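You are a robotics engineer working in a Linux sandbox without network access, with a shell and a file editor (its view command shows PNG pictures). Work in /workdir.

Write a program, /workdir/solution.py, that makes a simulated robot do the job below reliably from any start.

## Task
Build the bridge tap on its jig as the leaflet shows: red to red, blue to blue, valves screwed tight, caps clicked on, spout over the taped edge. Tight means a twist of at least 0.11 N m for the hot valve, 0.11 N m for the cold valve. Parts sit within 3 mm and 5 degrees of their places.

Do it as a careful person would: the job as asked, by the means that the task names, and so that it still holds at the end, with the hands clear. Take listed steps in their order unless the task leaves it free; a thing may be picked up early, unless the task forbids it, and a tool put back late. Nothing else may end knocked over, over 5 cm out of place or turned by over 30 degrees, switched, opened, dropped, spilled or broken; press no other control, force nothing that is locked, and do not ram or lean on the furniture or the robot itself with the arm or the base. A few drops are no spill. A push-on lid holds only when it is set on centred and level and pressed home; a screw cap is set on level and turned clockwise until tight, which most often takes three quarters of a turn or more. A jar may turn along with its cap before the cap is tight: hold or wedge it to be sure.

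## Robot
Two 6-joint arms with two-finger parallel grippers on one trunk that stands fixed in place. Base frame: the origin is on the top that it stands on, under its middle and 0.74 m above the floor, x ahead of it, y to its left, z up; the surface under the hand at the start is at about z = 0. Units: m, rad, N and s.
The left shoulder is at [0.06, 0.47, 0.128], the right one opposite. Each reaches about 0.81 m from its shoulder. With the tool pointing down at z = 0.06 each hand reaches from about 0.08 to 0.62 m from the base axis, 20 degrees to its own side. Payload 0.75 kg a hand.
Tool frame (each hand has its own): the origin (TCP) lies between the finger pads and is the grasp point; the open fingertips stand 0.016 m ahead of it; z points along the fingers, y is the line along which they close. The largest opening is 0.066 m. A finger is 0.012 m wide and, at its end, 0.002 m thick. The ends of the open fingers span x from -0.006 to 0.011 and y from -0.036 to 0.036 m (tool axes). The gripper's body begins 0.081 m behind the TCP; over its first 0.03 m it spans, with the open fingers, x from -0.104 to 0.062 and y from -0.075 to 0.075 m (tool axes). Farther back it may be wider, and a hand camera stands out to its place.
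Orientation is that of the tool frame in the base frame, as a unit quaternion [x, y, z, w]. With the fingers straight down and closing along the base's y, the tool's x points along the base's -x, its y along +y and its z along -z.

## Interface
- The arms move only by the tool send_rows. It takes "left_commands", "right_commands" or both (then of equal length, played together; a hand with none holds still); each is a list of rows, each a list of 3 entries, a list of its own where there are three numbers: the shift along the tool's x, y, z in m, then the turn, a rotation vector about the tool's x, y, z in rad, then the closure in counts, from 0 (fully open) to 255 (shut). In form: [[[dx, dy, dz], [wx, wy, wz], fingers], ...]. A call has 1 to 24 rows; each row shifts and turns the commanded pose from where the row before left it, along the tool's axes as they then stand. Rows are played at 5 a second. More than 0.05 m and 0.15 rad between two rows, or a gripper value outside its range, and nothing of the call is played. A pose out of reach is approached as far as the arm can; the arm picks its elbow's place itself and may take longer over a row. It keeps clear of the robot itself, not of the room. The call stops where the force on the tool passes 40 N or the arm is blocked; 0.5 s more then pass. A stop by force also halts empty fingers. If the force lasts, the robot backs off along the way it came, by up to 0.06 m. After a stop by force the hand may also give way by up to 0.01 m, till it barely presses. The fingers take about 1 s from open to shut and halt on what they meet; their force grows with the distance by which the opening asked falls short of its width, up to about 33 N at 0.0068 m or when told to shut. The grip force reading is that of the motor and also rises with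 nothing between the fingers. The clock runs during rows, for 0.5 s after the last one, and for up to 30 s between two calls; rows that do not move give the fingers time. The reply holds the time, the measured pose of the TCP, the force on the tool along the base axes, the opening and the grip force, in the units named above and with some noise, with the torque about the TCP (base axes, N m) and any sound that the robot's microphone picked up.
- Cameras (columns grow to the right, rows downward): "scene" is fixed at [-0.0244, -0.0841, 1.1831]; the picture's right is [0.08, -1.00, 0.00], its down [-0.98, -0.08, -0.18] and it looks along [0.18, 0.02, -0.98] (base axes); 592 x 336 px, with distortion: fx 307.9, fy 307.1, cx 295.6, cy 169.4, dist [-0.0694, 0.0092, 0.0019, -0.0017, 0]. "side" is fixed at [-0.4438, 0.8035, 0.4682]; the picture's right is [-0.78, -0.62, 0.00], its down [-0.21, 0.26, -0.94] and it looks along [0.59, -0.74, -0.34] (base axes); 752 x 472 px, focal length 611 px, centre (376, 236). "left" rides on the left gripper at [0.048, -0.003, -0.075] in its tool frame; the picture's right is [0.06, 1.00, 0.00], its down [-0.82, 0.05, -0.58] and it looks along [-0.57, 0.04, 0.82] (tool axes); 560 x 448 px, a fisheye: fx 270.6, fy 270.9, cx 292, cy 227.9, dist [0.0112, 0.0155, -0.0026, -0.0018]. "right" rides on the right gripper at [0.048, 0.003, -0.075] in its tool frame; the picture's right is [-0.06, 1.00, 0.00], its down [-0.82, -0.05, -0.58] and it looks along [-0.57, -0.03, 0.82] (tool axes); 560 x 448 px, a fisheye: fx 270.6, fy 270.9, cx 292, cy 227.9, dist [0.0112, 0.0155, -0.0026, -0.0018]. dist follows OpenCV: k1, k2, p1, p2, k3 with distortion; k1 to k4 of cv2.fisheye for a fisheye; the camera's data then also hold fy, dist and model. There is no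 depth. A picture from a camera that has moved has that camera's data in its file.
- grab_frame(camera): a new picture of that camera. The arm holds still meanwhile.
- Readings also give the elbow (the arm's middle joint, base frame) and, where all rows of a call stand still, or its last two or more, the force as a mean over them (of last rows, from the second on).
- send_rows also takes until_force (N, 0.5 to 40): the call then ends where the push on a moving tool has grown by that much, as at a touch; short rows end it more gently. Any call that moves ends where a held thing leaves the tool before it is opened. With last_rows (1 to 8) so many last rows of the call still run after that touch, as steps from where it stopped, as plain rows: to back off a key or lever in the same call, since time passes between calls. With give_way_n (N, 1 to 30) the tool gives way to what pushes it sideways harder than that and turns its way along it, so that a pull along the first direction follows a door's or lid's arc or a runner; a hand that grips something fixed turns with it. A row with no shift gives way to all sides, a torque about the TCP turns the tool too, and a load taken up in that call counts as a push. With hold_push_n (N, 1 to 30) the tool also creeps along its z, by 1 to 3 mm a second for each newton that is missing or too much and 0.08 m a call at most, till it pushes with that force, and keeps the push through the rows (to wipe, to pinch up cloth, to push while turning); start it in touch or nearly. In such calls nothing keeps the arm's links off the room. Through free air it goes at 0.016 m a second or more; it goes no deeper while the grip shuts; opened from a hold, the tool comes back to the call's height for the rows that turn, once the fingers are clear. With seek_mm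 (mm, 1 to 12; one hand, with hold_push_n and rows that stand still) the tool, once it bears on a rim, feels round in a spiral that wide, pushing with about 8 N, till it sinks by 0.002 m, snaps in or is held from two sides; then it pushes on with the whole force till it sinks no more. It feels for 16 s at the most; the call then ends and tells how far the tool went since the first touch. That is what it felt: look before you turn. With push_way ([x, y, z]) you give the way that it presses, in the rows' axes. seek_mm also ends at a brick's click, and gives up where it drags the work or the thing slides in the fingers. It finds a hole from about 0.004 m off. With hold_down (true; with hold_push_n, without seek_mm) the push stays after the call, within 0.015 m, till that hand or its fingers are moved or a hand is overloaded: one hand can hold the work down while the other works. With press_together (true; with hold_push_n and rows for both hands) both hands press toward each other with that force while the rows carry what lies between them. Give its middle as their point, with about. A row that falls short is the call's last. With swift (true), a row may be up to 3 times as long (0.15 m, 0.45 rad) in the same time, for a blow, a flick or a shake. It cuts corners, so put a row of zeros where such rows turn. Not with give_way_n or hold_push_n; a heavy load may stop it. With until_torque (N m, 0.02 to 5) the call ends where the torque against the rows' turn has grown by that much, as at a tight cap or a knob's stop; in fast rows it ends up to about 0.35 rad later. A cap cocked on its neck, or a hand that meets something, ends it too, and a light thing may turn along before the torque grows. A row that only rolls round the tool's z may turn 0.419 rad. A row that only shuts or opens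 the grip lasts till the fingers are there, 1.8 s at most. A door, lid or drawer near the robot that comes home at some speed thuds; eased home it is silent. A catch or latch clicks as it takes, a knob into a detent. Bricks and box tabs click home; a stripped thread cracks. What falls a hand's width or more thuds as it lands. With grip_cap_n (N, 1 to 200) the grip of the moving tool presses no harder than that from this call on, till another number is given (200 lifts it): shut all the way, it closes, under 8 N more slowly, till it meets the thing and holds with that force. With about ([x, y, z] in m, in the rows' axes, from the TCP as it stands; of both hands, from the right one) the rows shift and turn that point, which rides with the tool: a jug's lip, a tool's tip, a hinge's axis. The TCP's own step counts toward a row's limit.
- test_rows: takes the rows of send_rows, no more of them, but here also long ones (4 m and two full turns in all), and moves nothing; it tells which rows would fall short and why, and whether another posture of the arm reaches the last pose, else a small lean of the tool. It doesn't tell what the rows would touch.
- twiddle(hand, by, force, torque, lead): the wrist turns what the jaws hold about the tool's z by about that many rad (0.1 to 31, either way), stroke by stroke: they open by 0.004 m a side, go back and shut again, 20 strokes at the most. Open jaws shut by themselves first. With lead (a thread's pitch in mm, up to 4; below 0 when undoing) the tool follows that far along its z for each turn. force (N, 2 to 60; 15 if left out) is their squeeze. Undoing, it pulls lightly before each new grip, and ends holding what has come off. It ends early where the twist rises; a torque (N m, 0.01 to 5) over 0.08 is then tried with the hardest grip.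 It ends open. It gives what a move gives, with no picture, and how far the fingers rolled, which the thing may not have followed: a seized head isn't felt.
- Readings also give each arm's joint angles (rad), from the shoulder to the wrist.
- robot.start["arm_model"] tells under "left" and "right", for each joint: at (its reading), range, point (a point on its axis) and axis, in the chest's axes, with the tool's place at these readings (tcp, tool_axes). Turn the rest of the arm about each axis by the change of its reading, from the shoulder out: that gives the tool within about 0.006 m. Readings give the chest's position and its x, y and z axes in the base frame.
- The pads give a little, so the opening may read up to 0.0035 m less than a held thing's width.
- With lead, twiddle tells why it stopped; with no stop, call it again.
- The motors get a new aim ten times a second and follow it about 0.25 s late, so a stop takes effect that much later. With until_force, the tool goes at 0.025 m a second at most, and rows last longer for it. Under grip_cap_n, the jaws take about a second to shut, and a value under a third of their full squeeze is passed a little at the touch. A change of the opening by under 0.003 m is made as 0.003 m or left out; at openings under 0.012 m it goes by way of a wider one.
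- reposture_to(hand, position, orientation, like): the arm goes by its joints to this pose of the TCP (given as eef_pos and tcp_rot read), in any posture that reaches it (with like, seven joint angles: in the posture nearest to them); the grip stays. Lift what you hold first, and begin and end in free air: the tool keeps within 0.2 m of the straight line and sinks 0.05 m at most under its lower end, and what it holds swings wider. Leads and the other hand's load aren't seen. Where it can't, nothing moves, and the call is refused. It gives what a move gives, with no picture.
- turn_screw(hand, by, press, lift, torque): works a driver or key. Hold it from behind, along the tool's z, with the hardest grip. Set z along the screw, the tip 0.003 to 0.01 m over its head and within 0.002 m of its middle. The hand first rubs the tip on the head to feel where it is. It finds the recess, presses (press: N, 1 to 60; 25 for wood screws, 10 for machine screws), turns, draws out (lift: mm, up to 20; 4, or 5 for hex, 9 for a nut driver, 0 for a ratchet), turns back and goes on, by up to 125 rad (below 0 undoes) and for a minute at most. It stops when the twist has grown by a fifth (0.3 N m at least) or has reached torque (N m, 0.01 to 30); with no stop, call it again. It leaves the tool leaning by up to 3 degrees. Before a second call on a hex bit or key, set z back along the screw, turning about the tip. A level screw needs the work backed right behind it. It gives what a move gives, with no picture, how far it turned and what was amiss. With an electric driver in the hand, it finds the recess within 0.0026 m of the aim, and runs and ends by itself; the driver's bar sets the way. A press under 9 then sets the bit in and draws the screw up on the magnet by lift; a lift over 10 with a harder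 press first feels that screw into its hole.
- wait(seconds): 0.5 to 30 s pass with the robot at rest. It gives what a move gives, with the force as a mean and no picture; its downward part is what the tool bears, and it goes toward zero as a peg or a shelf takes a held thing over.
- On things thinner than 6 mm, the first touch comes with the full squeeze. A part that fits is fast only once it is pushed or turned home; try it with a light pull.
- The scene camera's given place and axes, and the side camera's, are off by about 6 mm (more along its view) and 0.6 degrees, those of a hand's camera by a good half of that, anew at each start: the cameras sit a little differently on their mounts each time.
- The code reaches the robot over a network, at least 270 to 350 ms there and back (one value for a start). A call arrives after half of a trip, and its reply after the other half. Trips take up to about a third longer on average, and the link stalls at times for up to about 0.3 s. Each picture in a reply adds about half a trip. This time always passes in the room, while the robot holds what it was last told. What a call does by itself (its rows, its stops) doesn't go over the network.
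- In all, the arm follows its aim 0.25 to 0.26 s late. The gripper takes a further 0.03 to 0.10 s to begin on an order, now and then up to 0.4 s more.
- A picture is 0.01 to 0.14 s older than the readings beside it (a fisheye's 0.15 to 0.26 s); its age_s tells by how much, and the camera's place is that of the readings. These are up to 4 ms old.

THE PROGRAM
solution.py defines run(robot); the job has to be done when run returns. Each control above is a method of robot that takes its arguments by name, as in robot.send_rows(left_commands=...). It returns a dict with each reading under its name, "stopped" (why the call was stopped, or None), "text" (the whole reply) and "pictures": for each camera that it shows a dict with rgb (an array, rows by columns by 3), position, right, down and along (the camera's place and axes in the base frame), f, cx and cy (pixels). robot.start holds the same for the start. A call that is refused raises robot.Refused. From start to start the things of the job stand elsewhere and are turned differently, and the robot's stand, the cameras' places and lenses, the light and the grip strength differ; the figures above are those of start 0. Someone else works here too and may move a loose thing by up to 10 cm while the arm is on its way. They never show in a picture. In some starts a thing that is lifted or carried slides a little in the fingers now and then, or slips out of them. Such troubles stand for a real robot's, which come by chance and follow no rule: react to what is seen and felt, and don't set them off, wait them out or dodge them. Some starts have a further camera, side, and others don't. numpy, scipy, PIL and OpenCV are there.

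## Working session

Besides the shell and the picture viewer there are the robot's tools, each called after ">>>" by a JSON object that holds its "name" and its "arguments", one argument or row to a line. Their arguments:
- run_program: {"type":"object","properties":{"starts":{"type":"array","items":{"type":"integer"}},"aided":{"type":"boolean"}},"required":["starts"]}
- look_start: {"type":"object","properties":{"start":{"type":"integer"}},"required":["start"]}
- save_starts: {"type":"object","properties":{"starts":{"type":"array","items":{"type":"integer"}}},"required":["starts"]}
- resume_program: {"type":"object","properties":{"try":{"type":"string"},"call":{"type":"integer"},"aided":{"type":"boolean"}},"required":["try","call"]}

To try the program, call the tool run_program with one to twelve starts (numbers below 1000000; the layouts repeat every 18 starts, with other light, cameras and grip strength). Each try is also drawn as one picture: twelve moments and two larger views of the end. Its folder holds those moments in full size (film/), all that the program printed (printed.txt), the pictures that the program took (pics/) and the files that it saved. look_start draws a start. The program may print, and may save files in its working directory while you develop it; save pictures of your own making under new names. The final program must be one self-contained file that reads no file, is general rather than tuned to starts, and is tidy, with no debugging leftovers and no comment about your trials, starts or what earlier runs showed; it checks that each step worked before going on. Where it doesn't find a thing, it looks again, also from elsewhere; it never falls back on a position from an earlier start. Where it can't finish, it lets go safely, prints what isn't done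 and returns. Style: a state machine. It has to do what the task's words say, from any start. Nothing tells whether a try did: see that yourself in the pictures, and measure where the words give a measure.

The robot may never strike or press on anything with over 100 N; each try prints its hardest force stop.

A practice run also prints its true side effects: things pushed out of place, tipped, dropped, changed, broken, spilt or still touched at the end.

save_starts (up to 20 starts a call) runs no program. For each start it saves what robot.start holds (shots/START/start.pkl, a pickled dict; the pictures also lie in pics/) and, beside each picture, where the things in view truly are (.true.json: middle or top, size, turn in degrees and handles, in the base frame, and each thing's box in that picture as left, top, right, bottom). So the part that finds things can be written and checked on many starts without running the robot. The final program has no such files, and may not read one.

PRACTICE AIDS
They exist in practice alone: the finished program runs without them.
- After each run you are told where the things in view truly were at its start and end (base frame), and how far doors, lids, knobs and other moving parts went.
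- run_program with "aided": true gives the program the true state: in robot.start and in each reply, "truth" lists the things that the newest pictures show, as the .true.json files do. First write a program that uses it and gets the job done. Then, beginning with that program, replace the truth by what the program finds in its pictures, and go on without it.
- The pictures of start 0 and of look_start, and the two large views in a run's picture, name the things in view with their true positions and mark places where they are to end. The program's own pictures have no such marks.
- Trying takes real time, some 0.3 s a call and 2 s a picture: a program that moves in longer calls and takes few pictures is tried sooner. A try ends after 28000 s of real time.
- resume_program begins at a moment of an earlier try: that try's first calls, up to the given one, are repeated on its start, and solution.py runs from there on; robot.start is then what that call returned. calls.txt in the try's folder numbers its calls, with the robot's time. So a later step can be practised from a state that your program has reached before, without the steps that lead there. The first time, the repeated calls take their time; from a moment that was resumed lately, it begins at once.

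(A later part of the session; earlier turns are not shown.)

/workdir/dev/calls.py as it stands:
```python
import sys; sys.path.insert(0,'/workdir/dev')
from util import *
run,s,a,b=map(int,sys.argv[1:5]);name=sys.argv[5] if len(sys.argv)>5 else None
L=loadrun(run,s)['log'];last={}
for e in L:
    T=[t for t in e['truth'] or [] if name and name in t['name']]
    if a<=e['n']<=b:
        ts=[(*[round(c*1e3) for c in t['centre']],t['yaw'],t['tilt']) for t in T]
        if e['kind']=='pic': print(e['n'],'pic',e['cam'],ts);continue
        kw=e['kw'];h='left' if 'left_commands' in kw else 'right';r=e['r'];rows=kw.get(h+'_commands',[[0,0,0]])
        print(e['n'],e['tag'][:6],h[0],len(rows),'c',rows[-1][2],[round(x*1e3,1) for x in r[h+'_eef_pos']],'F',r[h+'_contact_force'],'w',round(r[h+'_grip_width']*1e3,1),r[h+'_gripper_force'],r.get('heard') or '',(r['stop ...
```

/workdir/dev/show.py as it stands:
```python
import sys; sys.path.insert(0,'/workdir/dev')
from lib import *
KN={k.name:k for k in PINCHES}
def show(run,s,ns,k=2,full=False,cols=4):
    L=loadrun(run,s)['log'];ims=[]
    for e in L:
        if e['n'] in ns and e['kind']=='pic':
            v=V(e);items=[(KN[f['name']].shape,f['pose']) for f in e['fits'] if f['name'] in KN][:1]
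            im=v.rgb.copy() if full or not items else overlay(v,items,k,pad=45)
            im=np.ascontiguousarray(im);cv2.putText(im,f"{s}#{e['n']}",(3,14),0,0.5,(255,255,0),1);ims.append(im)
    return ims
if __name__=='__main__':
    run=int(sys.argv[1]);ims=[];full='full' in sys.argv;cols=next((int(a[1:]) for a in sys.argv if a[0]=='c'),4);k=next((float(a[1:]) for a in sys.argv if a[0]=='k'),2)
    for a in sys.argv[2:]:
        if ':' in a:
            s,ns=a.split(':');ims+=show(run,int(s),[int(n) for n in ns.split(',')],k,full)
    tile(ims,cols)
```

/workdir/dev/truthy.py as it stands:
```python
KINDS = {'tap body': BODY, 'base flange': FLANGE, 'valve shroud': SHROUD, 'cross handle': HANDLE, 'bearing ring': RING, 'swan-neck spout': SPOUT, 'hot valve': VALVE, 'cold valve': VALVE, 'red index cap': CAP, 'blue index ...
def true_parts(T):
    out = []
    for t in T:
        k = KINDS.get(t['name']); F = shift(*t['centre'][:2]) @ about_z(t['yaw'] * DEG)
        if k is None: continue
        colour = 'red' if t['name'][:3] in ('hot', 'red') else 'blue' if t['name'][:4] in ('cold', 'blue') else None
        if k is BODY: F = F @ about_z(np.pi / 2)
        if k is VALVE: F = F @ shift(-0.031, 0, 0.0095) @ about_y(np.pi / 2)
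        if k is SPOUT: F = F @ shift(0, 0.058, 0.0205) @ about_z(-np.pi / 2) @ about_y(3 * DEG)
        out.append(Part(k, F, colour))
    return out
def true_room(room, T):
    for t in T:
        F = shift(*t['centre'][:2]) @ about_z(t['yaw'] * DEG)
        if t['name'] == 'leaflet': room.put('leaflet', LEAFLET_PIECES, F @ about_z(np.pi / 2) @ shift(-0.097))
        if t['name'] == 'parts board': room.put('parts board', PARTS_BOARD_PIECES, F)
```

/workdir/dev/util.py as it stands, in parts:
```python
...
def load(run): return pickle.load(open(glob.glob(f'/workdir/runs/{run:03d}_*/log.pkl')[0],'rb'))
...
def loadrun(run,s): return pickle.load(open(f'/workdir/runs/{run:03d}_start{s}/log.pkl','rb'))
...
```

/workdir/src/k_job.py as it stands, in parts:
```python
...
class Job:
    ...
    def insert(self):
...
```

```bash
cd /workdir && python3 dev/calls.py 13 48 128 150 "tap body"; python3 - <<'E'
import sys; sys.path.insert(0,'/workdir/dev')
from util import *
np.set_printoptions(precision=3,suppress=True,linewidth=200)
L=loadrun(13,48)['log']
for e in L:
    if e['n'] in (137,138,139,140) :
        print(e['n'],e['r']['left_joint angles'],e['r']['left_tcp_rot'],e['r']['left_elbow']); 
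        if e['n']==138: print(np.array([r[0]+r[1] for r in e['kw']['left_commands']])); print(e['r']['text'])
E
```

```text
128 pic left [(490, 89, 61, -83.0, 0)]
129 grasp: l 4 c 77 [488.3, 95.1, 102.0] F [0.1, -0.9, -0.6] w 46.0 0.0   [(490, 89, 61, -83.0, 0)]
130 grasp: l 3 c 77 [488.5, 94.0, 104.2] F [2.6, -1.9, -1.1] w 46.0 0.1   [(490, 89, 61, -83.0, 0)]
131 grasp: l 3 c 77 [488.5, 94.5, 108.6] F [4.3, -4.3, 0.1] w 46.0 0.0   [(490, 89, 61, -83.0, 0)]
132 grasp: l 6 c 77 [491.3, 92.6, 89.7] F [-0.5, 1.0, 0.9] w 46.0 0.0   [(490, 89, 61, -83.0, 0)]
133 grasp: l 4 c 77 [492.1, 89.9, 89.7] F [1.9, -1.4, 2.2] w 46.0 0.2   [(490, 89, 61, -83.0, 0)]
134 grasp: l 3 c 77 [490.8, 90.0, 88.3] F [0.2, -0.2, 0.8] w 46.0 0.0   [(490, 89, 61, -83.0, 0)]
135 grasp: l 3 c 77 [490.6, 90.1, 87.8] F [0.5, 0.1, 0.2] w 46.0 0.1   [(490, 89, 61, -83.0, 0)]
136 grasp: l 1 c 255 [490.5, 90.4, 87.7] F [2.5, -1.4, 3.3] w 30.4 31.6   [(489, 89, 61, -83.0, 0)]
137 grasp: l 4 c 255 [489.7, 91.6, 122.5] F [-5.8, 5.7, -8.3] w 30.4 32.3   [(488, 91, 96, -83.0, 0)]
138 bring: l 12 c 255 [488.5, 91.5, 126.1] F [1.9, -1.3, -4.2] w 30.4 31.7  stopped in row 5 (left hand): the arm was blocked; the comma [(487, 91, 99, -83.0, 1)]
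139 recove l 4 c 255 [488.2, 92.5, 134.9] F [-7.3, 6.3, -9.0] w 30.4 31.9   [(486, 92, 108, -83.0, 2)]
140 bring: l 12 c 255 [488.5, 92.1, 135.3] F [-0.7, 1.0, -5.9] w 30.4 32.2  stopped in row 5 (left hand): the arm was blocked; the comma [(487, 92, 109, -83.0, 2)]
141 recove l 4 c 255 [487.8, 92.6, 142.8] F [-5.4, 4.4, -8.2] w 30.4 32.2   [(486, 93, 116, -83.0, 3)]
142 bring: l 12 c 255 [488.1, 92.6, 142.3] F [1.3, -0.7, -4.0] w 30.4 32.0  stopped in row 5 (left hand): the arm was blocked; the comma [(486, 93, 116, -83.0, 3)]
143 recove l 4 c 255 [487.2, 93.5, 150.0] F [2.2, -2.1, -4.3] w 30.4 32.1   [(485, 94, 124, -83.0, 5)]
144 bring: l 12 c 255 [403.2, 33.4, 125.4] F [1.7, -0.9, -4.7] w 30.4 32.0  stopped in row 6 (left hand): the arm was blocked; the comma [(400, 35, 100, -85.0, 5)]
145 recove l 4 c 255 [393.0, 25.9, 136.3] F [-5.3, 6.6, -7.5] w 30.4 32.1   [(390, 28, 111, -86.0, 6)]
146 bring: l 11 c 255 [380.5, 21.4, 116.8] F [-6.3, 8.4, -7.0] w 30.4 32.5  stopped in row 5 (left hand): the arm was blocked; the comma [(378, 23, 91, -86.0, 1)]
147 recove l 4 c 255 [381.2, 20.9, 128.5] F [-6.4, 7.8, -7.9] w 30.4 31.9   [(378, 22, 103, -86.0, 1)]
148 bring: l 11 c 255 [377.1, 21.1, 116.5] F [-7.0, 8.8, -7.7] w 30.4 31.3  stopped in row 5 (left hand): the arm was blocked; the comma [(375, 23, 91, -88.0, 1)]
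149 finish l 15 c 255 [438.0, 334.8, 261.0] F [5.1, -1.9, -3.1] w 30.4 31.8   [(435, 336, 235, -57.0, 2)]
150 finish l 14 c 255 [278.7, 517.6, 296.8] F [2.9, 1.2, -3.4] w 30.4 32.4   [(275, 519, 271, -29.0, 5)]
137 [0.698, 0.719, 0.0, 0.834, 0.07, 1.438, -0.222] [0.441, 0.894, -0.051, 0.064] [0.246, 0.3139, 0.3141]
138 [0.7, 0.717, 0.0, 0.827, 0.068, 1.449, -0.22] [0.441, 0.894, -0.051, 0.064] [0.245, 0.3141, 0.3151]
[[-0.004 -0.001 -0.024 -0.009 -0.041  0.003]
 [-0.004 -0.001 -0.029 -0.011 -0.05   0.003]
 [-0.004 -0.001 -0.029 -0.011 -0.05   0.003]
 [-0.002 -0.    -0.014 -0.005 -0.023  0.002]
 [ 0.004 -0.016  0.025  0.017  0.053  0.008]
 [-0.    -0.029  0.003  0.013  0.023  0.017]
 [ 0.001 -0.043  0.004  0.015  0.035  0.026]
 [ 0.003 -0.042  0.004  0.011  0.035  0.026]
 [ 0.003 -0.028  0.003  0.005  0.024  0.018]
 [ 0.002 -0.015  0.001  0.002  0.013  0.01 ]
 [ 0.     0.     0.     0.     0.     0.   ]
 [ 0.     0.    -0.004  0.    -0.007 -0.   ]]
time: 315.6
left_eef_pos: [0.4885, 0.0915, 0.1261]
left_tcp_rot: [0.441, 0.894, -0.051, 0.064]
left_contact_force: [1.9, -1.3, -4.2]
left_wrist_torque: [0.08, 0.03, 0.03]
left_grip_width: 0.0304
left_gripper_force: 31.7
left_joint angles: [0.7, 0.717, 0.0, 0.827, 0.068, 1.449, -0.22]
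left_elbow: [0.245, 0.3141, 0.3151]
right_eef_pos: [0.27, -0.5293, 0.3037]
right_tcp_rot: [-0.01, 1.0, -0.017, -0.005]
right_contact_force: [-0.3, 0.2, -0.9]
right_wrist_torque: [0.0, -0.04, 0.0]
right_grip_width: 0.065
right_gripper_force: 0.0
right_joint angles: [-0.243, -0.431, 0.0, 1.738, -0.037, 1.836, -0.272]
right_elbow: [-0.009, -0.4531, 0.4259]
left joints allow a turn about the tool's z of: [2.793, -3.142]
chest position: [-0.0002, 0.0001, 0.1278]
chest axes: [[1.0, 0.0, -0.0001], [0.0, 1.0, 0.0], [0.0001, 0.0, 1.0]]
stops so far: 1
stopped in row 5 (left hand): the arm was blocked; the commanded pose is now the measured one
139 [0.7, 0.74, 0.0, 0.754, 0.066, 1.52, -0.218] [0.442, 0.894, -0.047, 0.054] [0.2479, 0.311, 0.31]
140 [0.7, 0.738, 0.0, 0.757, 0.066, 1.517, -0.218] [0.441, 0.894, -0.048, 0.056] [0.248, 0.3122, 0.3101]
```

View /workdir/runs/013_start48/film.png

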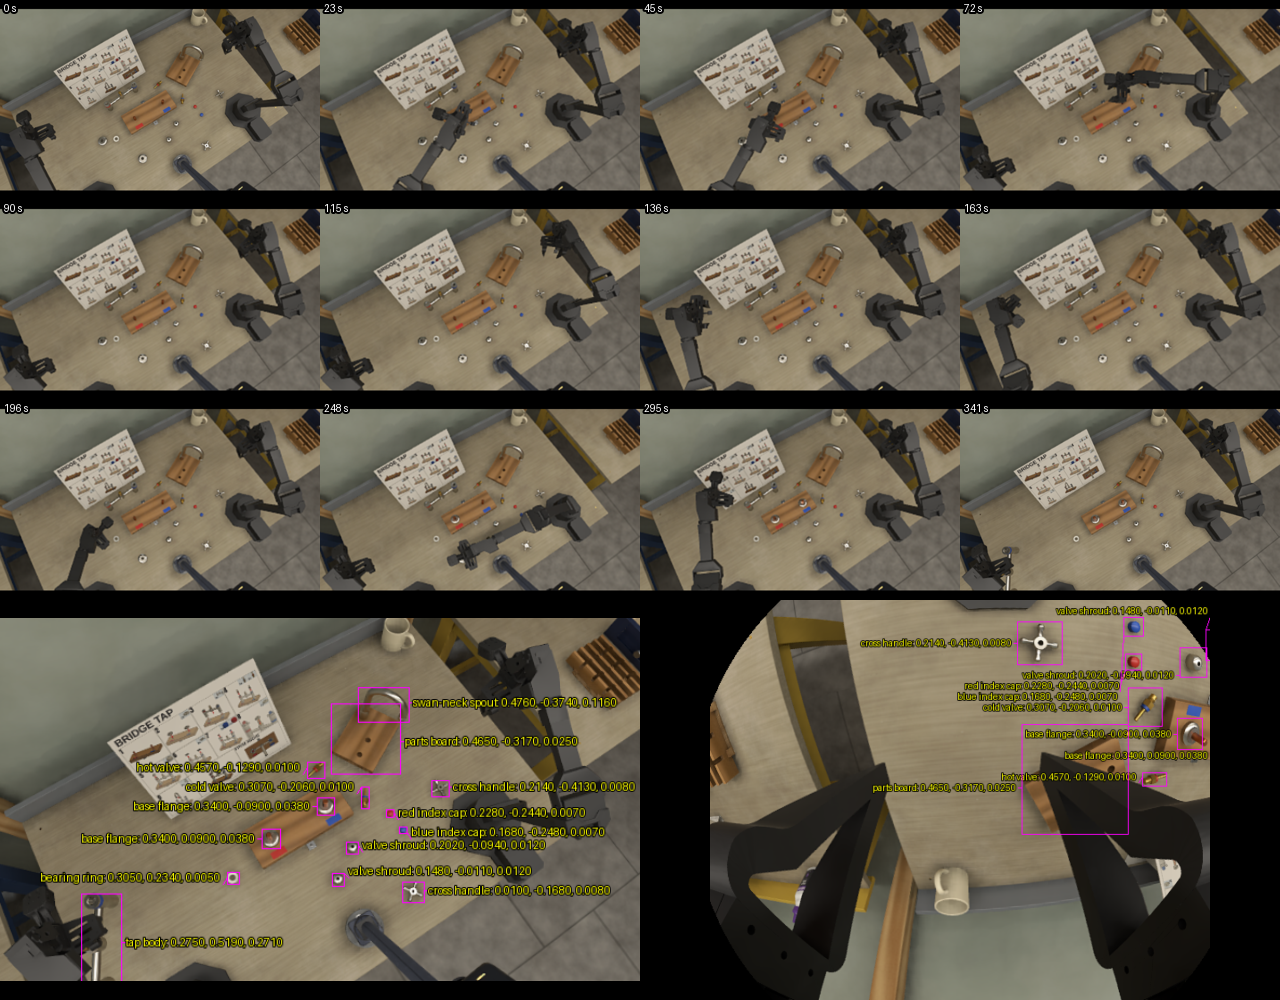

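```bash
cd /workdir && cat > dev/t23.py <<'E'
import sys,glob; sys.path.insert(0,'/workdir/dev')
from util import *
np.set_printoptions(precision=3,suppress=True,linewidth=200)
for f in sorted(glob.glob('/workdir/runs/01[0-9]_*/log.pkl')):
    L=pickle.load(open(f,'rb'))['log']; prev=None; out=[]
    for e in L:
        if e['kind']!='send_rows': continue
        h='left' if 'left_commands' in e['kw'] else 'right'; r=e['r']
        if 'tap body' in e['tag'] and e['kw'][h+'_commands'][-1][2]==255 and e['tag'][:4] in('gras','brin','with') and prev is not None and len(e['kw'][h+'_commands'])>1:
            q=np.delete(r[h+'_joint angles'],2); q0=np.delete(prev[h+'_joint angles'],2)
            sh=np.array([0.06,0.47 if h=='left' else -0.47]); p=np.array(r[h+'_eef_pos'])
            wr=0.0595*np.cos(q[1])+0.3*np.sin(q[1])+0.3*np.sin(q[1]+q[2])
            out.append(f"{e['tag'][:5]} {h[0]} reach {np.linalg.norm(p[:2]-sh):.3f} wrist {wr:.3f} dz {(p[2]-prev[h+'_eef_pos'][2])*1e3:.0f} dq1 {q[1]-q0[1]:.3f} F {r[h+'_contact_force'][2]}")
        prev=r
    print(f.split('/')[-2],' | '.join(out[:3]))
E
python3 dev/t23.py
```

```text
010_start0 
011_start0 
011_start1 
011_start2 
012_start21 grasp l reach 0.203 wrist 0.202 dz 38 dq1 -0.061 F -8.9 | bring l reach 0.320 wrist 0.320 dz 75 dq1 0.340 F -8.5 | bring l reach 0.436 wrist 0.436 dz -9 dq1 0.390 F -8.3
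012_start23 
012_start25 grasp l reach 0.250 wrist 0.263 dz 39 dq1 -0.066 F -9.5 | bring l reach 0.444 wrist 0.430 dz 52 dq1 0.489 F -7.7 | bring l reach 0.562 wrist 0.524 dz 3 dq1 0.391 F -8.5
012_start26 grasp l reach 0.379 wrist 0.365 dz 44 dq1 -0.068 F -2.7 | bring l reach 0.380 wrist 0.365 dz 4 dq1 -0.002 F -2.3 | grasp l reach 0.362 wrist 0.353 dz 37 dq1 -0.049 F -8.0
012_start27 grasp l reach 0.249 wrist 0.219 dz 35 dq1 -0.059 F -8.6 | bring l reach 0.446 wrist 0.418 dz 74 dq1 0.597 F -9.5 | bring l reach 0.553 wrist 0.527 dz -14 dq1 0.459 F -5.9
012_start28 grasp l reach 0.311 wrist 0.317 dz 37 dq1 -0.047 F -9.2 | bring l reach 0.385 wrist 0.393 dz 92 dq1 0.185 F -8.7 | bring l reach 0.480 wrist 0.490 dz -27 dq1 0.366 F -8.6
012_start32 grasp l reach 0.414 wrist 0.415 dz 34 dq1 -0.031 F -8.8 | bring l reach 0.470 wrist 0.467 dz 70 dq1 0.150 F -5.8
012_start34 grasp l reach 0.417 wrist 0.457 dz 37 dq1 -0.035 F -9.4 | bring l reach 0.491 wrist 0.477 dz 92 dq1 0.046 F -7.9 | bring l reach 0.554 wrist 0.525 dz -16 dq1 0.213 F -5.9
013_start36 grasp l reach 0.348 wrist 0.355 dz 37 dq1 -0.043 F -9.0 | bring l reach 0.482 wrist 0.489 dz 64 dq1 0.429 F -4.9
013_start37 grasp l reach 0.300 wrist 0.276 dz 39 dq1 -0.062 F -8.4 | bring l reach 0.474 wrist 0.447 dz 60 dq1 0.509 F -7.5 | bring l reach 0.556 wrist 0.527 dz 5 dq1 0.365 F -9.5
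013_start38 grasp l reach 0.241 wrist 0.222 dz 36 dq1 -0.057 F -9.7 | bring l reach 0.441 wrist 0.424 dz 73 dq1 0.610 F -7.9 | bring l reach 0.543 wrist 0.529 dz -13 dq1 0.454 F -9.7
013_start39 grasp l reach 0.204 wrist 0.202 dz 39 dq1 -0.062 F -8.7 | bring l reach 0.321 wrist 0.320 dz 74 dq1 0.343 F -6.9 | bring l reach 0.438 wrist 0.436 dz -10 dq1 0.393 F -6.1
013_start40 grasp l reach 0.261 wrist 0.271 dz 38 dq1 -0.054 F -8.6 | bring l reach 0.482 wrist 0.492 dz 60 dq1 0.707 F -7.8
013_start41 grasp l reach 0.437 wrist 0.420 dz 34 dq1 -0.033 F -9.5 | bring l reach 0.482 wrist 0.459 dz 86 dq1 0.101 F -9.4 | bring l reach 0.541 wrist 0.510 dz -18 dq1 0.217 F -7.6
013_start42 grasp l reach 0.238 wrist 0.235 dz 39 dq1 -0.061 F -8.7 | bring l reach 0.367 wrist 0.365 dz 73 dq1 0.373 F -7.9 | bring l reach 0.485 wrist 0.486 dz -17 dq1 0.433 F -8.0
013_start44 grasp l reach 0.379 wrist 0.369 dz 38 dq1 -0.047 F -8.8 | bring l reach 0.461 wrist 0.449 dz 53 dq1 0.227 F -7.2 | bring l reach 0.532 wrist 0.513 dz -1 dq1 0.267 F -4.9
013_start47 grasp l reach 0.363 wrist 0.347 dz 38 dq1 -0.054 F -8.7 | bring l reach 0.547 wrist 0.526 dz 57 dq1 0.640 F -7.0
013_start48 grasp l reach 0.573 wrist 0.542 dz 35 dq1 0.000 F -8.3 | bring l reach 0.572 wrist 0.542 dz 4 dq1 -0.002 F -4.2 | bring l reach 0.571 wrist 0.545 dz 0 dq1 -0.002 F -5.9
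013_start51 grasp l reach 0.443 wrist 0.415 dz 33 dq1 -0.032 F -8.9 | bring l reach 0.497 wrist 0.447 dz 127 dq1 0.084 F -9.3 | bring l reach 0.551 wrist 0.518 dz -59 dq1 0.292 F -4.3
013_start52 grasp l reach 0.421 wrist 0.450 dz 37 dq1 -0.023 F -8.6 | bring l reach 0.490 wrist 0.496 dz 49 dq1 0.148 F -8.4 | bring l reach 0.551 wrist 0.530 dz 8 dq1 0.183 F -2.9
```

```bash
cd /workdir && for s in 44 52 41 37 38 40 42 47 51; do echo "== $s"; grep -B6 "TROUBLE\|stopped in row.*force\|blocked" runs/013_start$s/trace.txt | cut -c1-200 | grep -v "fit " | head -24; done
```

```text
== 44
  #439 {'hold_push_n': 21} [] F=[-2.2, -5.2, 20.3] w=0.018 z=0.2039
  #440 {'hold_push_n': 29} ['heard: snap'] F=[-3.6, -7.4, 30.4] w=0.018 z=0.2
  foot-seat [-1.   0.1  0.9] lean 2.3
  #442 {} ['stops so far: 1, the hardest at 40 N', 'stopped in row 1 (right hand): the force on the tool passed its limit at 40 N (the readings are from after the stop)'] F=[-1.3, -2.2, -0.3] w=0.0304
== 52
  settle 1x [-0.4 -0.4 13. ] [ 0.1 -0.5  3.3] [-0.5  0.2  0.5]
  entered withdraw depth 3.1 lean 4.9
[460 t=970] withdraw:index cap (red)
  TROUBLE the right arm cannot go straight to its goal
--
  #471 {'hold_push_n': 21} [] F=[-0.1, 1.6, 17.5] w=0.0178 z=0.198
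  #472 {'hold_push_n': 29} ['heard: snap'] F=[-3.2, -0.7, 29.2] w=0.0179 z=0.1948
  foot-seat [ 0.  -0.9  1.2] lean 2.3
  #475 {} ['stops so far: 1, the hardest at 40 N', 'stopped in row 5 (right hand): the force on the tool passed its limit at 40 N (the readings are from after the stop)'] F=[-2.3, -4.5, -0.2] w=0.0405
== 41
  #460 {'hold_push_n': 21} [] F=[0.6, 1.0, 17.9] w=0.0178 z=0.1995
  #461 {'hold_push_n': 29} ['heard: snap'] F=[0.7, -1.4, 28.7] w=0.0175 z=0.196
  foot-seat [-0.2 -0.7  0.7] lean 0.2
  #464 {} ['stops so far: 1, the hardest at 42 N', 'stopped in row 5 (right hand): the force on the tool passed its limit at 42 N (the readings are from after the stop)'] F=[-0.3, -1.9, 0.8] w=0.0332 
--
  #511 {'hold_push_n': 29} ['heard: snap', 'stops so far: 1, the hardest at 42 N'] F=[-1.2, 7.2, 28.1] w=0.0181 z=0.1995
  foot-seat [-0.8  0.   0.3] lean 1.5
  #513 {} ['stops so far: 1, the hardest at 42 N'] F=[-2.3, 2.6, 20.3] w=0.034 z=0.1911
  #514 {} ['stops so far: 2, the hardest at 42 N', 'stopped in row 4 (left hand): the force on the tool passed its limit at 41 N (the readings are from after the stop)'] F=[-2.4, 3.1, -1.6] w=0.0343 z
--
  TROUBLE the part does not sit right
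--
  TROUBLE the part does not sit right
== 37
  TRUTH cross handle [ 240. -140.  172.] [0.164, 0.18] yaw 90.0 tilt 0 seen [-0.2  0.3  0.6  0.1  0.2  0.3] choose
[430 t=894] plan:index cap (red)
  left tilt 0 price 0.5 final True w 19+15
[430 t=894] approach:index cap (red)
  #434 {} ["left hand out of reach, approached as far as the arm can: row 16 (row 16: the arm can't take that pose from this posture; short by 0.012 m and 0.035 rad)"] F=[-0.3, 0.6, 2.9] w=0.0341 z=0.
  TROUBLE the left arm did not arrive (it fell short)
== 38
  TROUBLE the part does not sit right
== 40
== 42
[171 t=363] screw:valve (red)
  settle 2x [-0.4  0.7  3.9] [-0.3 -0.5  0.2] [0.1 0.5 0.3]
  settle 0x [-0.4  0.1 -1.1] [-0.4  0.1 -1.1] [ 0.5  0.6 -0. ]
  settle 3x [-1.3  0.5 -1.8] [-0.9  0.1  1.9] [ 0.1  0.5 -0.1]
  settle 3x [-1.4  0.3  2.4] [-0.3 -0.7 -3.8] [1.  0.4 0.6]
  TROUBLE the fingers do not find the valve's flats
--
  settle 0x [ 0.7 -0.6 -1.3] [ 0.7 -0.6 -1.3] [-0.3  0.3  0.1]
  settle 1x [-1.9  0.6  0.8] [-0.1 -0.2 -0.3] [-0.1 -0.5 -0.3]
  width 22.7 F [-1.2 -0.1 -2.4]
[401 t=830] bring:cross handle (blue)
  #403 {} ["right hand out of reach, approached as far as the arm can: row 4 (row 4: the arm can't take that pose from this posture; short by 0.007 m and 0.017 rad)"] F=[0.5, 0.1, -3.4] w=0.0227 z=0.6
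  #404 {} ["right hand out of reach, approached as far as the arm can: row 1 (row 1: the arm can't take that pose from this posture; short by 0.031 m and 0.087 rad)"] F=[-0.1, -0.7, -1.6] w=0.0227 z=0
  TROUBLE the right arm did not arrive (it fell short)
== 47
== 51
  right tilt 10 price 0.6 final True w 50+15
[92 t=232] approach:base flange (blue)
[98 t=250] grasp:base flange (blue)
  settle 2x [-2.8 -3.  -6.7] [-0.  -1.  -4.4] [-0.3 -0.  -0.1]
  settle 3x [-3.2 -1.2 -1.3] [2.1 2.6 4.6] [ 0.3 -0.3 -0.2]
  TROUBLE the fingers do not get round the part
```

```bash
cd /workdir && python3 dev/calls.py 13 41 507 517 "cap"; python3 dev/calls.py 13 44 437 445 "red index"; python3 dev/calls.py 13 51 98 108 "flange"; cat dev/mkexp.py; grep -A40 "insert:spout" runs/013_start41/trace.txt | grep -v "fit " | cut -c1-200 | head -60
```

```text
507 enter: l 3 c 255 [343.6, -78.1, 205.4] F [2.9, -5.1, 4.2] w 18.1 31.3   [(340, 90, 187, 124.0, 0), (340, -91, 190, -62.0, 10)]
508 pic left [(340, 90, 187, 124.0, 0), (340, -91, 189, -62.0, 10)]
509 insert l 7 c 255 [343.7, -77.9, 203.4] F [0.1, 1.5, 13.5] w 18.1 30.8   [(340, 90, 187, 125.0, 0), (340, -91, 188, -62.0, 9)]
510 insert l 7 c 255 [344.1, -77.7, 202.7] F [0.2, 3.2, 19.3] w 18.1 31.4   [(340, 90, 187, 125.0, 0), (341, -91, 188, -62.0, 6)]
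511 insert l 7 c 255 [344.6, -77.9, 199.5] F [-1.2, 7.2, 28.1] w 18.1 30.7 snap  [(340, 89, 188, 125.0, 0), (340, -91, 187, -62.0, 1)]
512 pic left [(340, 89, 188, 125.0, 0), (340, -91, 187, -62.0, 1)]
513 insert l 1 c 124 [339.7, -80.6, 191.1] F [-2.3, 2.6, 20.3] w 34.0 0.1   [(340, 90, 187, 124.0, 0), (341, -90, 187, -62.0, 0)]
514 insert l 6 c 124 [331.1, -73.0, 193.7] F [-2.4, 3.1, -1.6] w 34.3 4.8  stopped in row 4 (left hand): the force on the tool passed i [(337, 90, 187, 124.0, 2), (337, -90, 187, -63.0, 2)]
515 pic left [(337, 90, 187, 124.0, 1), (337, -90, 187, -63.0, 2)]
516 approa l 1 c 77 [332.4, -73.6, 193.8] F [-2.0, 5.4, -1.3] w 46.2 0.1   [(340, 90, 187, 124.0, 0), (340, -90, 187, -63.0, 0)]
517 approa l 14 c 77 [196.0, 102.8, 60.8] F [2.1, -3.6, -1.0] w 46.2 0.0   [(340, 90, 187, 124.0, 0), (340, -90, 187, -63.0, 0)]
437 pic right [(290, 90, 188, -29.0, 3)]
438 insert r 7 c 255 [288.8, 86.7, 204.3] F [-0.5, -1.3, 14.0] w 18.0 33.5   [(290, 91, 188, -29.0, 1)]
439 insert r 7 c 255 [288.8, 86.5, 203.9] F [-2.2, -5.2, 20.3] w 18.0 32.9   [(291, 91, 188, -29.0, 0)]
440 insert r 7 c 255 [289.2, 87.0, 200.0] F [-3.6, -7.4, 30.4] w 18.0 33.1 snap  [(290, 91, 187, -28.0, 0)]
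441 pic right [(290, 91, 187, -28.0, 0)]
442 insert r 1 c 124 [287.0, 89.1, 193.3] F [-1.3, -2.2, -0.3] w 30.4 0.0  stopped in row 1 (right hand): the force on the tool passed  [(290, 90, 187, -28.0, 0)]
443 insert r 6 c 124 [278.6, 66.8, 228.3] F [1.9, 2.9, 1.3] w 33.6 0.0   [(290, 90, 187, -28.0, 0)]
444 pic right [(290, 90, 187, -28.0, 0)]
445 approa r 1 c 124 [277.8, 66.6, 228.8] F [1.1, 1.9, -0.4] w 33.6 0.0   [(290, 90, 187, -28.0, 0)]
98 pic right [(443, -36, 8, -131.0, 0), (340, 89, 38, -150.0, 0)]
99 grasp: r 4 c 4 [436.5, -34.8, 33.9] F [-5.1, -5.9, -0.7] w 65.9 0.0   [(443, -36, 8, -131.0, 0), (340, 89, 38, -150.0, 0)]
100 grasp: r 4 c 4 [440.1, -31.1, 39.1] F [2.9, 3.2, -0.4] w 65.9 0.0   [(443, -36, 8, -131.0, 0), (340, 89, 38, -150.0, 0)]
101 grasp: r 3 c 4 [439.1, -32.8, 36.3] F [4.0, 5.3, 0.8] w 65.9 0.1   [(443, -36, 8, -131.0, 0), (340, 89, 38, -150.0, 0)]
102 grasp: r 5 c 4 [439.6, -33.7, 18.7] F [-4.2, -4.7, 2.9] w 65.9 0.1   [(443, -36, 8, -131.0, 0), (340, 89, 38, -150.0, 0)]
103 grasp: r 3 c 4 [444.2, -33.0, 19.6] F [-1.8, -1.0, 0.5] w 65.9 0.0   [(443, -36, 8, -131.0, 0), (340, 89, 38, -150.0, 0)]
104 grasp: r 3 c 4 [442.5, -32.3, 18.4] F [-0.3, 2.1, 6.6] w 65.9 0.0   [(443, -36, 8, -131.0, 0), (340, 89, 38, -150.0, 0)]
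105 grasp: r 3 c 4 [444.7, -30.0, 24.7] F [-4.8, -6.4, 0.0] w 65.9 0.0   [(443, -36, 8, -131.0, 0), (340, 89, 38, -150.0, 0)]
106 recove r 6 c 4 [434.7, -31.3, 58.2] F [-1.0, -1.1, -2.0] w 65.9 0.0   [(443, -36, 8, -131.0, 0), (340, 89, 38, -150.0, 0)]
107 search r 1 c 0 [435.0, -31.0, 58.9] F [0.4, 1.1, -1.1] w 65.9 0.0   [(443, -36, 8, -131.0, 0), (340, 89, 38, -150.0, 0)]
108 search r 16 c 0 [476.9, -121.9, 220.9] F [0.3, -0.8, -1.8] w 65.9 0.1   [(443, -36, 8, -131.0, 0), (340, 89, 38, -150.0, 0)]
# usage: mkexp.py run start call expfile  -> solution.py that resumes with calibrated hands (for runs without snapshots)
import sys,pickle,base64,glob,numpy as np
from util import *
run,s,call,exp=int(sys.argv[1]),int(sys.argv[2]),int(sys.argv[3]),sys.argv[4]
D=loadrun(run,s);L=D['log'];st=pickle.load(open(f'/workdir/shots/{s}/start.pkl','rb'))
st={k:v for k,v in st.items() if k!='truth'}
st['pictures']={k:{**p,'rgb':np.zeros((8,8,3),np.uint8)} for k,p in st['pictures'].items()}
err={}
for e in L:
    if 'errors' in e and e['n']>40: err[e['cam']]=e['errors']
blob=base64.b64encode(pickle.dumps(dict(start=st,errors=err,jig=D['jig']))).decode()
src=''.join(open(f).read() for f in sorted(glob.glob('/workdir/src/[a-z]_*.py')))+open('devlog.py').read()+open('truthy.py').read()
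src+=f'''
import base64
SAVED=pickle.loads(base64.b64decode("{blob}"))
def resumed(robot):
    spy=Spy(robot);now=robot.start;spy.start=SAVED['start'];job=Job(spy);job.jig=SAVED['jig'];job.room.put('jig',JIG_PIECES,job.jig)
    for h in job.hands:
        h.errors=SAVED['errors'][h.side];h.reply=now;h.joints=h.linkage.solve(h.read_pose());h.closure=int(255*(1-h.opening/FULL_OPENING))
    return job
'''+open(exp).read()+'''
def run(robot):
    try: experiment(resumed(robot))
    except Exception as e: say(traceback.format_exc()[-900:]); print('ENDED', repr(e))
    dump()
'''
open('/workdir/solution.py','w').write(src);compile(src,'s','exec')
[570 t=1189] insert:spout
  #571 {} ['stops so far: 2, the hardest at 42 N'] F=[3.9, 2.5, -1.9] w=0.0203 z=0.2091
  #572 {} ['stops so far: 2, the hardest at 42 N'] F=[5.3, 6.0, -2.1] w=0.0203 z=0.2033
  #573 {'hold_push_n': 5} ['stops so far: 2, the hardest at 42 N'] F=[5.2, 4.1, 3.1] w=0.0203 z=0.2019
  #575 {} ['stops so far: 2, the hardest at 42 N'] F=[4.5, 3.5, 4.1] w=0.0203 z=0.202
  #576 {} ['stops so far: 2, the hardest at 42 N'] F=[4.8, 5.1, 3.3] w=0.0203 z=0.202
  settle 2x [-0.8  0.9  0. ] [-0.6  1.2  0.1] [ 1.5 -0.5  0. ]
  foot-seat [ 0.6 -1.2 -1.6] lean 1.7
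  #577 {} ['stops so far: 2, the hardest at 42 N'] F=[0.1, -0.6, 0.1] w=0.0362 z=0.2021
  #578 {} ['stops so far: 2, the hardest at 42 N'] F=[-0.6, -0.3, -1.6] w=0.0362 z=0.2259
[578 t=1204] check:spout
  TRUTH swan-neck spout [283.   0. 235.] [0.136, 0.333] yaw -90.0 tilt 2 seen [ 0.4  0.1  0.3 -1.2 -1.  13.2] revisit
[579 t=1204] revisit:spout
  #580 {} ['stops so far: 2, the hardest at 42 N'] F=[-1.6, -0.2, -1.6] w=0.0659 z=0.2272
  #581 {} ['stops so far: 2, the hardest at 42 N'] F=[2.3, 1.1, 0.1] w=0.0659 z=0.2775
[581 t=1210] check:spout
  TROUBLE the part does not sit right
  TRUTH swan-neck spout [283.   0. 235.] [0.136, 0.333] yaw -90.0 tilt 2 seen [-0.3 -0.4 -1.2 -0.5  2.  -9.1] plan
[582 t=1210] plan:spout
  right tilt 55 price 1.7 final True w 21+15
[582 t=1210] approach:spout
  #583 {} ['stops so far: 2, the hardest at 42 N'] F=[1.0, 0.9, -0.5] w=0.0359 z=0.278
  #584 {} ['stops so far: 2, the hardest at 42 N'] F=[-4.2, -1.6, -0.6] w=0.0359 z=0.2271
[585 t=1216] grasp:spout
  #586 {} ['stops so far: 2, the hardest at 42 N'] F=[5.2, 3.4, 0.3] w=0.0359 z=0.2136
--
[601 t=1243] insert:spout
  #602 {} ['stops so far: 2, the hardest at 42 N'] F=[5.8, 6.1, -1.2] w=0.0203 z=0.2118
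  #603 {} ['stops so far: 2, the hardest at 42 N'] F=[-0.6, 2.1, -2.4] w=0.0203 z=0.2055
  #604 {'hold_push_n': 5} ['stops so far: 2, the hardest at 42 N'] F=[1.8, 2.2, 3.7] w=0.0203 z=0.2017
  settle 0x [0.  0.6 0. ] [ 0.   0.6 -0. ] [ 0.6 -0.1 -0.3]
  foot-seat [-0.  -0.6 -1.7] lean 0.7
  #606 {} ['stops so far: 2, the hardest at 42 N'] F=[-1.4, -0.1, -0.5] w=0.0362 z=0.2018
  #607 {} ['stops so far: 2, the hardest at 42 N'] F=[-0.3, -0.3, -2.4] w=0.0362 z=0.2246
[607 t=1255] check:spout
  TRUTH swan-neck spout [285. -11. 235.] [0.137, 0.333] yaw -80.0 tilt 2 seen [-0.2 -0.4 -1.4 -0.2  1.9  9.8] revisit
[608 t=1255] revisit:spout
  #609 {} ['stops so far: 2, the hardest at 42 N'] F=[0.8, 0.5, -0.8] w=0.0659 z=0.2257
  #610 {} ['stops so far: 2, the hardest at 42 N'] F=[1.6, 0.6, -1.0] w=0.0659 z=0.2681
[610 t=1261] check:spout
  TROUBLE the part does not sit right
  TRUTH swan-neck spout [285. -11. 235.] [0.137, 0.333] yaw -80.0 tilt 2 seen [-0.5 -0.4 -1.8 -0.5  1.7  9.6] plan
[611 t=1261] plan:spout
  right tilt 55 price 1.7 final True w 21+15
[611 t=1261] approach:spout
  #612 {} ['stops so far: 2, the hardest at 42 N'] F=[1.5, 1.1, -0.9] w=0.0359 z=0.2689
  #613 {} ['stops so far: 2, the hardest at 42 N'] F=[-4.8, -3.4, -1.0] w=0.0359 z=0.2314
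[614 t=1267] grasp:spout
  #615 {} ['stops so far: 2, the hardest at 42 N'] F=[5.4, 3.9, 0.7] w=0.0359 z=0.2111
  #616 {} ['stops so far: 2, the hardest at 42 N'] F=[4.8, 4.4, 0.5] w=0.0359 z=0.2093
  #617 {} ['stops so far: 2, the hardest at 42 N'] F=[4.2, 4.2, -0.2] w=0.0359 z=0.211
--
[632 t=1296] insert:spout
  #633 {} ['stops so far: 2, the hardest at 42 N'] F=[4.2, 4.8, -1.9] w=0.0203 z=0.2122
  #634 {} ['stops so far: 2, the hardest at 42 N'] F=[2.2, 2.1, 0.1] w=0.0203 z=0.2048
  #635 {'hold_push_n': 5} ['stops so far: 2, the hardest at 42 N'] F=[1.1, 0.1, 5.3] w=0.0203 z=0.2008
  #637 {} ['stops so far: 2, the hardest at 42 N'] F=[2.4, 0.0, 7.4] w=0.0203 z=0.2008
  #638 {} ['stops so far: 2, the hardest at 42 N'] F=[3.2, 0.1, 10.0] w=0.0203 z=0.2007
  settle 2x [-0.6  0.9  0. ] [-0.6  1.1 -0.1] [ 0.1 -0.2 -0.3]
  foot-seat [ 0.6 -1.1 -2. ] lean 0.3
```

```bash
cd /workdir && python3 - <<'E'
import sys; sys.path.insert(0,'/workdir/dev')
from util import *
np.set_printoptions(precision=3,suppress=True,linewidth=200)
for s,ns in ((37,range(430,438)),(42,range(401,408))):
  L=loadrun(13,s)['log']
  for e in L:
    if e['n'] in ns and e['kind']=='send_rows':
        h='left' if 'left_commands' in e['kw'] else 'right'
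        print(s,e['n'],h,len(e['kw'][h+'_commands']),e['r'][h+'_joint angles'],e['r'][h+'_eef_pos'],e['r'][h+'_tcp_rot'])
import pickle
st=pickle.load(open('shots/1/start.pkl','rb')); print(st['arm_model']['left']['range'])
E
```

```text
37 431 right 19 [-0.251, -0.408, 0.0, 1.737, 0.056, 1.813, -0.234] [0.2821, -0.5157, 0.2997] [0.002, 1.0, 0.026, 0.007]
37 432 left 1 [-0.264, -0.433, 0.0, 1.759, -0.01, 1.819, -0.304] [0.2706, 0.5287, 0.2985] [0.019, 1.0, 0.005, -0.003]
37 433 left 24 [0.819, -0.487, 0.0, 1.25, 0.581, 1.477, -0.775] [0.1528, 0.2109, 0.537] [0.686, 0.531, -0.278, 0.412]
37 434 left 24 [1.733, -0.524, 0.0, 0.88, 0.831, 1.204, -1.08] [-0.1001, 0.3447, 0.722] [0.662, -0.059, -0.557, 0.498]
37 435 left 24 [1.684, 0.084, 0.0, 1.833, 0.126, 1.133, -2.087] [-0.0064, 0.0893, 0.1232] [0.955, -0.286, -0.048, 0.057]
37 436 left 6 [1.669, 0.024, 0.0, 1.766, 0.12, 1.265, -2.084] [0.0001, 0.0971, 0.1636] [0.956, -0.285, -0.049, 0.054]
37 437 left 1 [1.667, 0.024, 0.0, 1.759, 0.12, 1.274, -2.086] [0.0008, 0.097, 0.1657] [0.956, -0.286, -0.049, 0.053]
42 401 right 4 [0.201, 0.017, 0.0, 2.128, 0.003, 0.967, -0.257] [0.3765, -0.4051, 0.0643] [-0.225, 0.974, 0.001, 0.016]
42 402 right 19 [-0.192, -0.635, 0.0, 1.497, 0.028, 0.911, 0.229] [0.3486, -0.5218, 0.5604] [0.162, 0.757, 0.025, 0.632]
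42 403 right 19 [-0.532, -0.757, 0.0, 1.388, 0.356, 0.92, 0.147] [0.2651, -0.5265, 0.6391] [0.205, 0.658, 0.038, 0.724]
42 404 right 18 [-0.565, -0.759, 0.0, 1.388, 0.408, 0.927, 0.11] [0.2647, -0.5245, 0.6401] [0.199, 0.658, 0.038, 0.725]
42 405 right 4 [-0.691, -0.707, 0.0, 1.251, 0.532, 1.021, 0.079] [0.2576, -0.5212, 0.6649] [0.198, 0.653, 0.038, 0.73]
42 406 right 17 [0.281, -0.021, 0.0, 0.998, 0.241, 1.442, 0.22] [0.4609, -0.3047, 0.4517] [-0.056, 0.927, 0.201, 0.311]
42 407 right 17 [1.08, 0.503, 0.0, 0.852, -0.003, 1.768, 0.333] [0.2934, -0.0349, 0.2269] [-0.364, 0.931, 0.005, 0.009]
[[-3.05433, 3.05433], [-1.81514, 1.22173], [0.0, 0.0], [0.03491, 3.10669], [-3.05433, 3.05433], [-1.8326, 2.19911], [-3.05433, 3.05433]]
```

```bash
cd /workdir; ls -l --time-style=full-iso runs/013_*/trace.txt runs/013_*/film.png runs/012_*/trace.txt solution.py | awk '{print $6,$7,$9}'; du -sh runs; df -h . | tail -1; cat dev/lib.py
```

```text
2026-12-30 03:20:10.846174048 runs/012_start21/trace.txt
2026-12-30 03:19:53.325911397 runs/012_start23/trace.txt
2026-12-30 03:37:48.921087962 runs/012_start25/trace.txt
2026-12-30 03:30:27.392671787 runs/012_start26/trace.txt
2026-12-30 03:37:49.997145922 runs/012_start27/trace.txt
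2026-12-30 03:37:12.518099635 runs/012_start28/trace.txt
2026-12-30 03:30:49.338870394 runs/012_start32/trace.txt
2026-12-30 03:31:28.721617642 runs/012_start34/trace.txt
1970-01-01 00:00:00.000000000 runs/013_start36/film.png
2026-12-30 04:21:31.067995606 runs/013_start36/trace.txt
1970-01-01 00:00:00.000000000 runs/013_start37/film.png
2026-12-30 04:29:54.760978375 runs/013_start37/trace.txt
1970-01-01 00:00:00.000000000 runs/013_start38/film.png
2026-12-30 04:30:05.383479593 runs/013_start38/trace.txt
1970-01-01 00:00:00.000000000 runs/013_start39/film.png
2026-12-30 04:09:25.651927782 runs/013_start39/trace.txt
1970-01-01 00:00:00.000000000 runs/013_start40/film.png
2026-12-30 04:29:17.450391569 runs/013_start40/trace.txt
1970-01-01 00:00:00.000000000 runs/013_start41/film.png
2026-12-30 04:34:18.596973335 runs/013_start41/trace.txt
1970-01-01 00:00:00.000000000 runs/013_start42/film.png
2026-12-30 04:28:06.841178585 runs/013_start42/trace.txt
1970-01-01 00:00:00.000000000 runs/013_start44/film.png
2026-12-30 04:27:54.901888636 runs/013_start44/trace.txt
1970-01-01 00:00:00.000000000 runs/013_start47/film.png
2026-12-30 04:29:01.051977359 runs/013_start47/trace.txt
1970-01-01 00:00:00.000000000 runs/013_start48/film.png
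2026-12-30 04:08:47.751253750 runs/013_start48/trace.txt
1970-01-01 00:00:00.000000000 runs/013_start51/film.png
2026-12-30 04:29:37.775938187 runs/013_start51/trace.txt
1970-01-01 00:00:00.000000000 runs/013_start52/film.png
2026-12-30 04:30:25.748542999 runs/013_start52/trace.txt
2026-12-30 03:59:37.935688632 solution.py
2.2G	runs
/dev/vda        252G  3.7G   78G   5% /
import glob as _g
for _f in sorted(_g.glob('/workdir/src/[a-z]_*.py')):
    exec(compile(open(_f).read(),_f,'exec'),globals())
from util import *
import time
np.set_printoptions(precision=3,suppress=True,linewidth=200)
def overlay(view,items,k=3,box=None,gamma=0.8,pad=14):
    cs=[Contour(view,it[0],it[1],it[2] if len(it)>2 else ()) for it in items]
    if box is None:
        a=np.vstack([c.pixels for c in cs]+[np.zeros((0,2))])
        if not len(a): a=np.array([[280,200.]])
        box=[*(a.min(0)-pad).clip(0).astype(int),*(a.max(0)+pad).astype(int)]
    x0,y0,x1,y1=box
    im=zoom((255*(view.rgb[y0:y1,x0:x1]/255.)**gamma).astype(np.uint8),k)
    for c in cs:
        for p in c.pixels:
            q=((p-[x0,y0]+0.5)*k-0.5)
            cv2.circle(im,(int(round(q[0])),int(round(q[1]))),1 if k>2 else 0,(0,255,0),-1)
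    return im
def dark_mask(v):
    g=cv2.GaussianBlur(v.rgb,(0,0),1.5).astype(float);m=(g.max(2)<85)&(g.max(2)-g.min(2)<22)
    m=cv2.morphologyEx(m.astype(np.uint8),cv2.MORPH_OPEN,np.ones((7,7),np.uint8))
    n,lab=cv2.connectedComponents(m);keep=np.unique(lab[-60:][m[-60:]>0])
    m=np.isin(lab,keep)
    v.usable&=cv2.dilate(m.astype(np.uint8),np.ones((7,7),np.uint8))==0
def refine_dims(build,D,obs,free,iters=4,reach=2.0,prior=2.0,verbose=True):
    """obs: list of dict(view,pose,doubt,guess[,screens]); joint Gauss-Newton with poses eliminated"""
    D=np.array(D,float);D0=D.copy()
    for it in range(iters):
        S=build(D);Sd=[]
        for j in free:
            E=D.copy();E[j]+=0.002;Sd.append(build(E))
        H=np.eye(len(free))/prior**2;g=-(D-D0)[free]/prior**2;sc=[]
        for o in obs:
            v=o['view'];f=fit_shape(v,S,o['guess'],o['doubt'],start=o['pose'],reaches=(reach,1.5),screens=o.get('screens',()));o['pose']=X=f.pose;o['fit']=f;sc.append(f.score)
            eye=inverse(X)[:3,3];rows=S.edges(eye);c=Contour(v,S,X,o.get('screens',()))
            if len(c.points)<12: continue
            idx=[np.abs(rows[:,:3]-p).sum(1).argmin() for p in c.points]
            off,lev=c.nearest_edges(v,reach);seen=apply(X,c.points)
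            slope=np.stack([((v.project(seen+1e-5*a)-c.pixels)*c.normals).sum(1)/1e-5 for a in X[:3,:3].T],1)
            Jp=np.hstack([slope,np.cross(c.points,slope)]);Jd=[]
            for s2 in Sd:
                r2=s2.edges(eye)
                Jd.append(((r2[idx,:3]-c.points)*slope).sum(1)/0.002 if len(r2)==len(rows) else np.zeros(len(idx)))
            Jd=np.array(Jd).T
            w=c.weights*lev/(1+(off/(0.5*reach))**2)**2
            P=np.linalg.inv(o['doubt']);st=twist_of(inverse(o['guess'])@X)
            A=(Jp.T*w)@Jp+P;B=(Jp.T*w)@Jd;gp=(Jp.T*w)@off-P@st
            H+=(Jd.T*w)@Jd-B.T@np.linalg.solve(A,B);g+=(Jd.T*w)@off-B.T@np.linalg.solve(A,gp)
        D[free]+=1.4*np.linalg.solve(H,g)
        if verbose and (it in(0,iters-2,iters-1)): print(np.round(D,2).tolist(),'score %.3f'%np.mean(sc))
    if verbose: print(' sd',np.round(np.sqrt(np.diag(np.linalg.inv(H))),2).tolist())
    return D
def V(e):
    p=dict(e['pic']);p['rgb']=cv2.imdecode(np.frombuffer(p['png'],np.uint8),1);v=View(p);v.pose=e.get('pose',v.told);v.entry=e
    v.screens=[(finger_shape(e['opening']-0.0004),inverse(e['mount']))] if 'mount' in e else []
    return v
import os,json
if os.path.exists('/workdir/my/a.png'): os.remove('/workdir/my/a.png')
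def shot_truth(n):
    T={}
    for f in _g.glob(f'/workdir/shots/{n%18}/pics/*.true.json'):
        j=json.load(open(f))
        for t in (j if isinstance(j,list) else j['things']): T[(t['name'],tuple(t['centre']))]=t
    return list(T.values())
```

```bash
cd /workdir && python3 dev/show.py 13 41:579,582,608,611 36:296,299 full c3 && grep -h "view\b" runs/013_start39/trace.txt runs/013_start48/trace.txt runs/013_start37/trace.txt | cut -c1-120; grep -h "^furniture" runs/013_*/trace.txt | cut -c1-200 | head -3
```

```text
  #37 view right at [ 123.5 -191.3  311. ] shows 336 of 1556
  #40 view left at [366.4 409.6 308.2] shows 249 of 1220
  #44 view right at [ 530.4 -415.9  304.2] shows 227 of 971
  #48 view left at [ 90.3 239.4 304.6] shows 240 of 744
  #51 view left at [408.8  73.9 300.9] shows 87 of 504
  #53 view left at [570.9 467.2 303.2] shows 104 of 417
  #57 view right at [ 292.2 -504.1  308.6] shows 87 of 313
  #60 view right at [  48.1 -321.2  306. ] shows 64 of 226
  #64 view left at [-31.8 197.1 302.3] shows 54 of 162
  #146 view right at [113.2 -23.9 313. ] shows 242 of 1556
  #153 view right at [113.4 -22.1 306.1] shows 247 of 1556
  #160 view right at [159.2   3.7 305.7] shows 306 of 1556
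  #167 view right at [162.3  19.  303.5] shows 317 of 1556
  #174 view right at [140.5 -19.  312.5] shows 239 of 1556
  #39 view left at [367.9 370.9 304.3] shows 290 of 1589
  #42 view left at [ 131.9 -145.4  289.1] shows 400 of 1299
  #46 view right at [ 309.6 -467.9  306.5] shows 169 of 899
  #50 view left at [ 51.7 259.6 307.3] shows 186 of 730
  #53 view left at [469.2  29.5 292.9] shows 126 of 544
  #58 view right at [ 575.2 -446.3  304.1] shows 92 of 418
  #63 view left at [570.8 436.5 297.8] shows 74 of 326
  #68 view right at [ 572.6 -255.7  294.1] shows 64 of 252
  #71 view right at [ 125.2 -338.9  310.9] shows 62 of 188
  #41 view left at [367.5 371.1 306.4] shows 332 of 1493
  #43 view left at [ 91.2 197.9 306.9] shows 317 of 1161
  #47 view right at [ 536.5 -431.1  306.3] shows 207 of 844
  #50 view right at [  69.5 -258.1  308.9] shows 169 of 637
  #52 view right at [419.8 -47.7 302.1] shows 76 of 468
  #55 view right at [ 246.6 -485.7  307.3] shows 79 of 392
  #59 view left at [593.2 416.7 302.5] shows 65 of 313
  #64 view right at [ 569.1 -312.   299. ] shows 49 of 248
  #67 view right at [ 46.4 111.6 275.7] shows 49 of 199
  #439 view left at [ 93.7  68.  310.9] shows 292 of 1493
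furniture {'jig': (array([291.4,  47.6]), 0), 'parts board': (array([ 256.3, -262.7]), -98), 'leaflet': (array([509.3, 112.4]), 2)}
furniture {'jig': (array([238.8, -52.9]), 0), 'parts board': (array([ 328.4, -345.5]), -91), 'leaflet': (array([463.2, -24.1]), -2)}
furniture {'jig': (array([349.2,   2.3]), 0), 'parts board': (array([ 522.4, -288. ]), -100), 'leaflet': (array([552.8, 189.9]), -8)}
```

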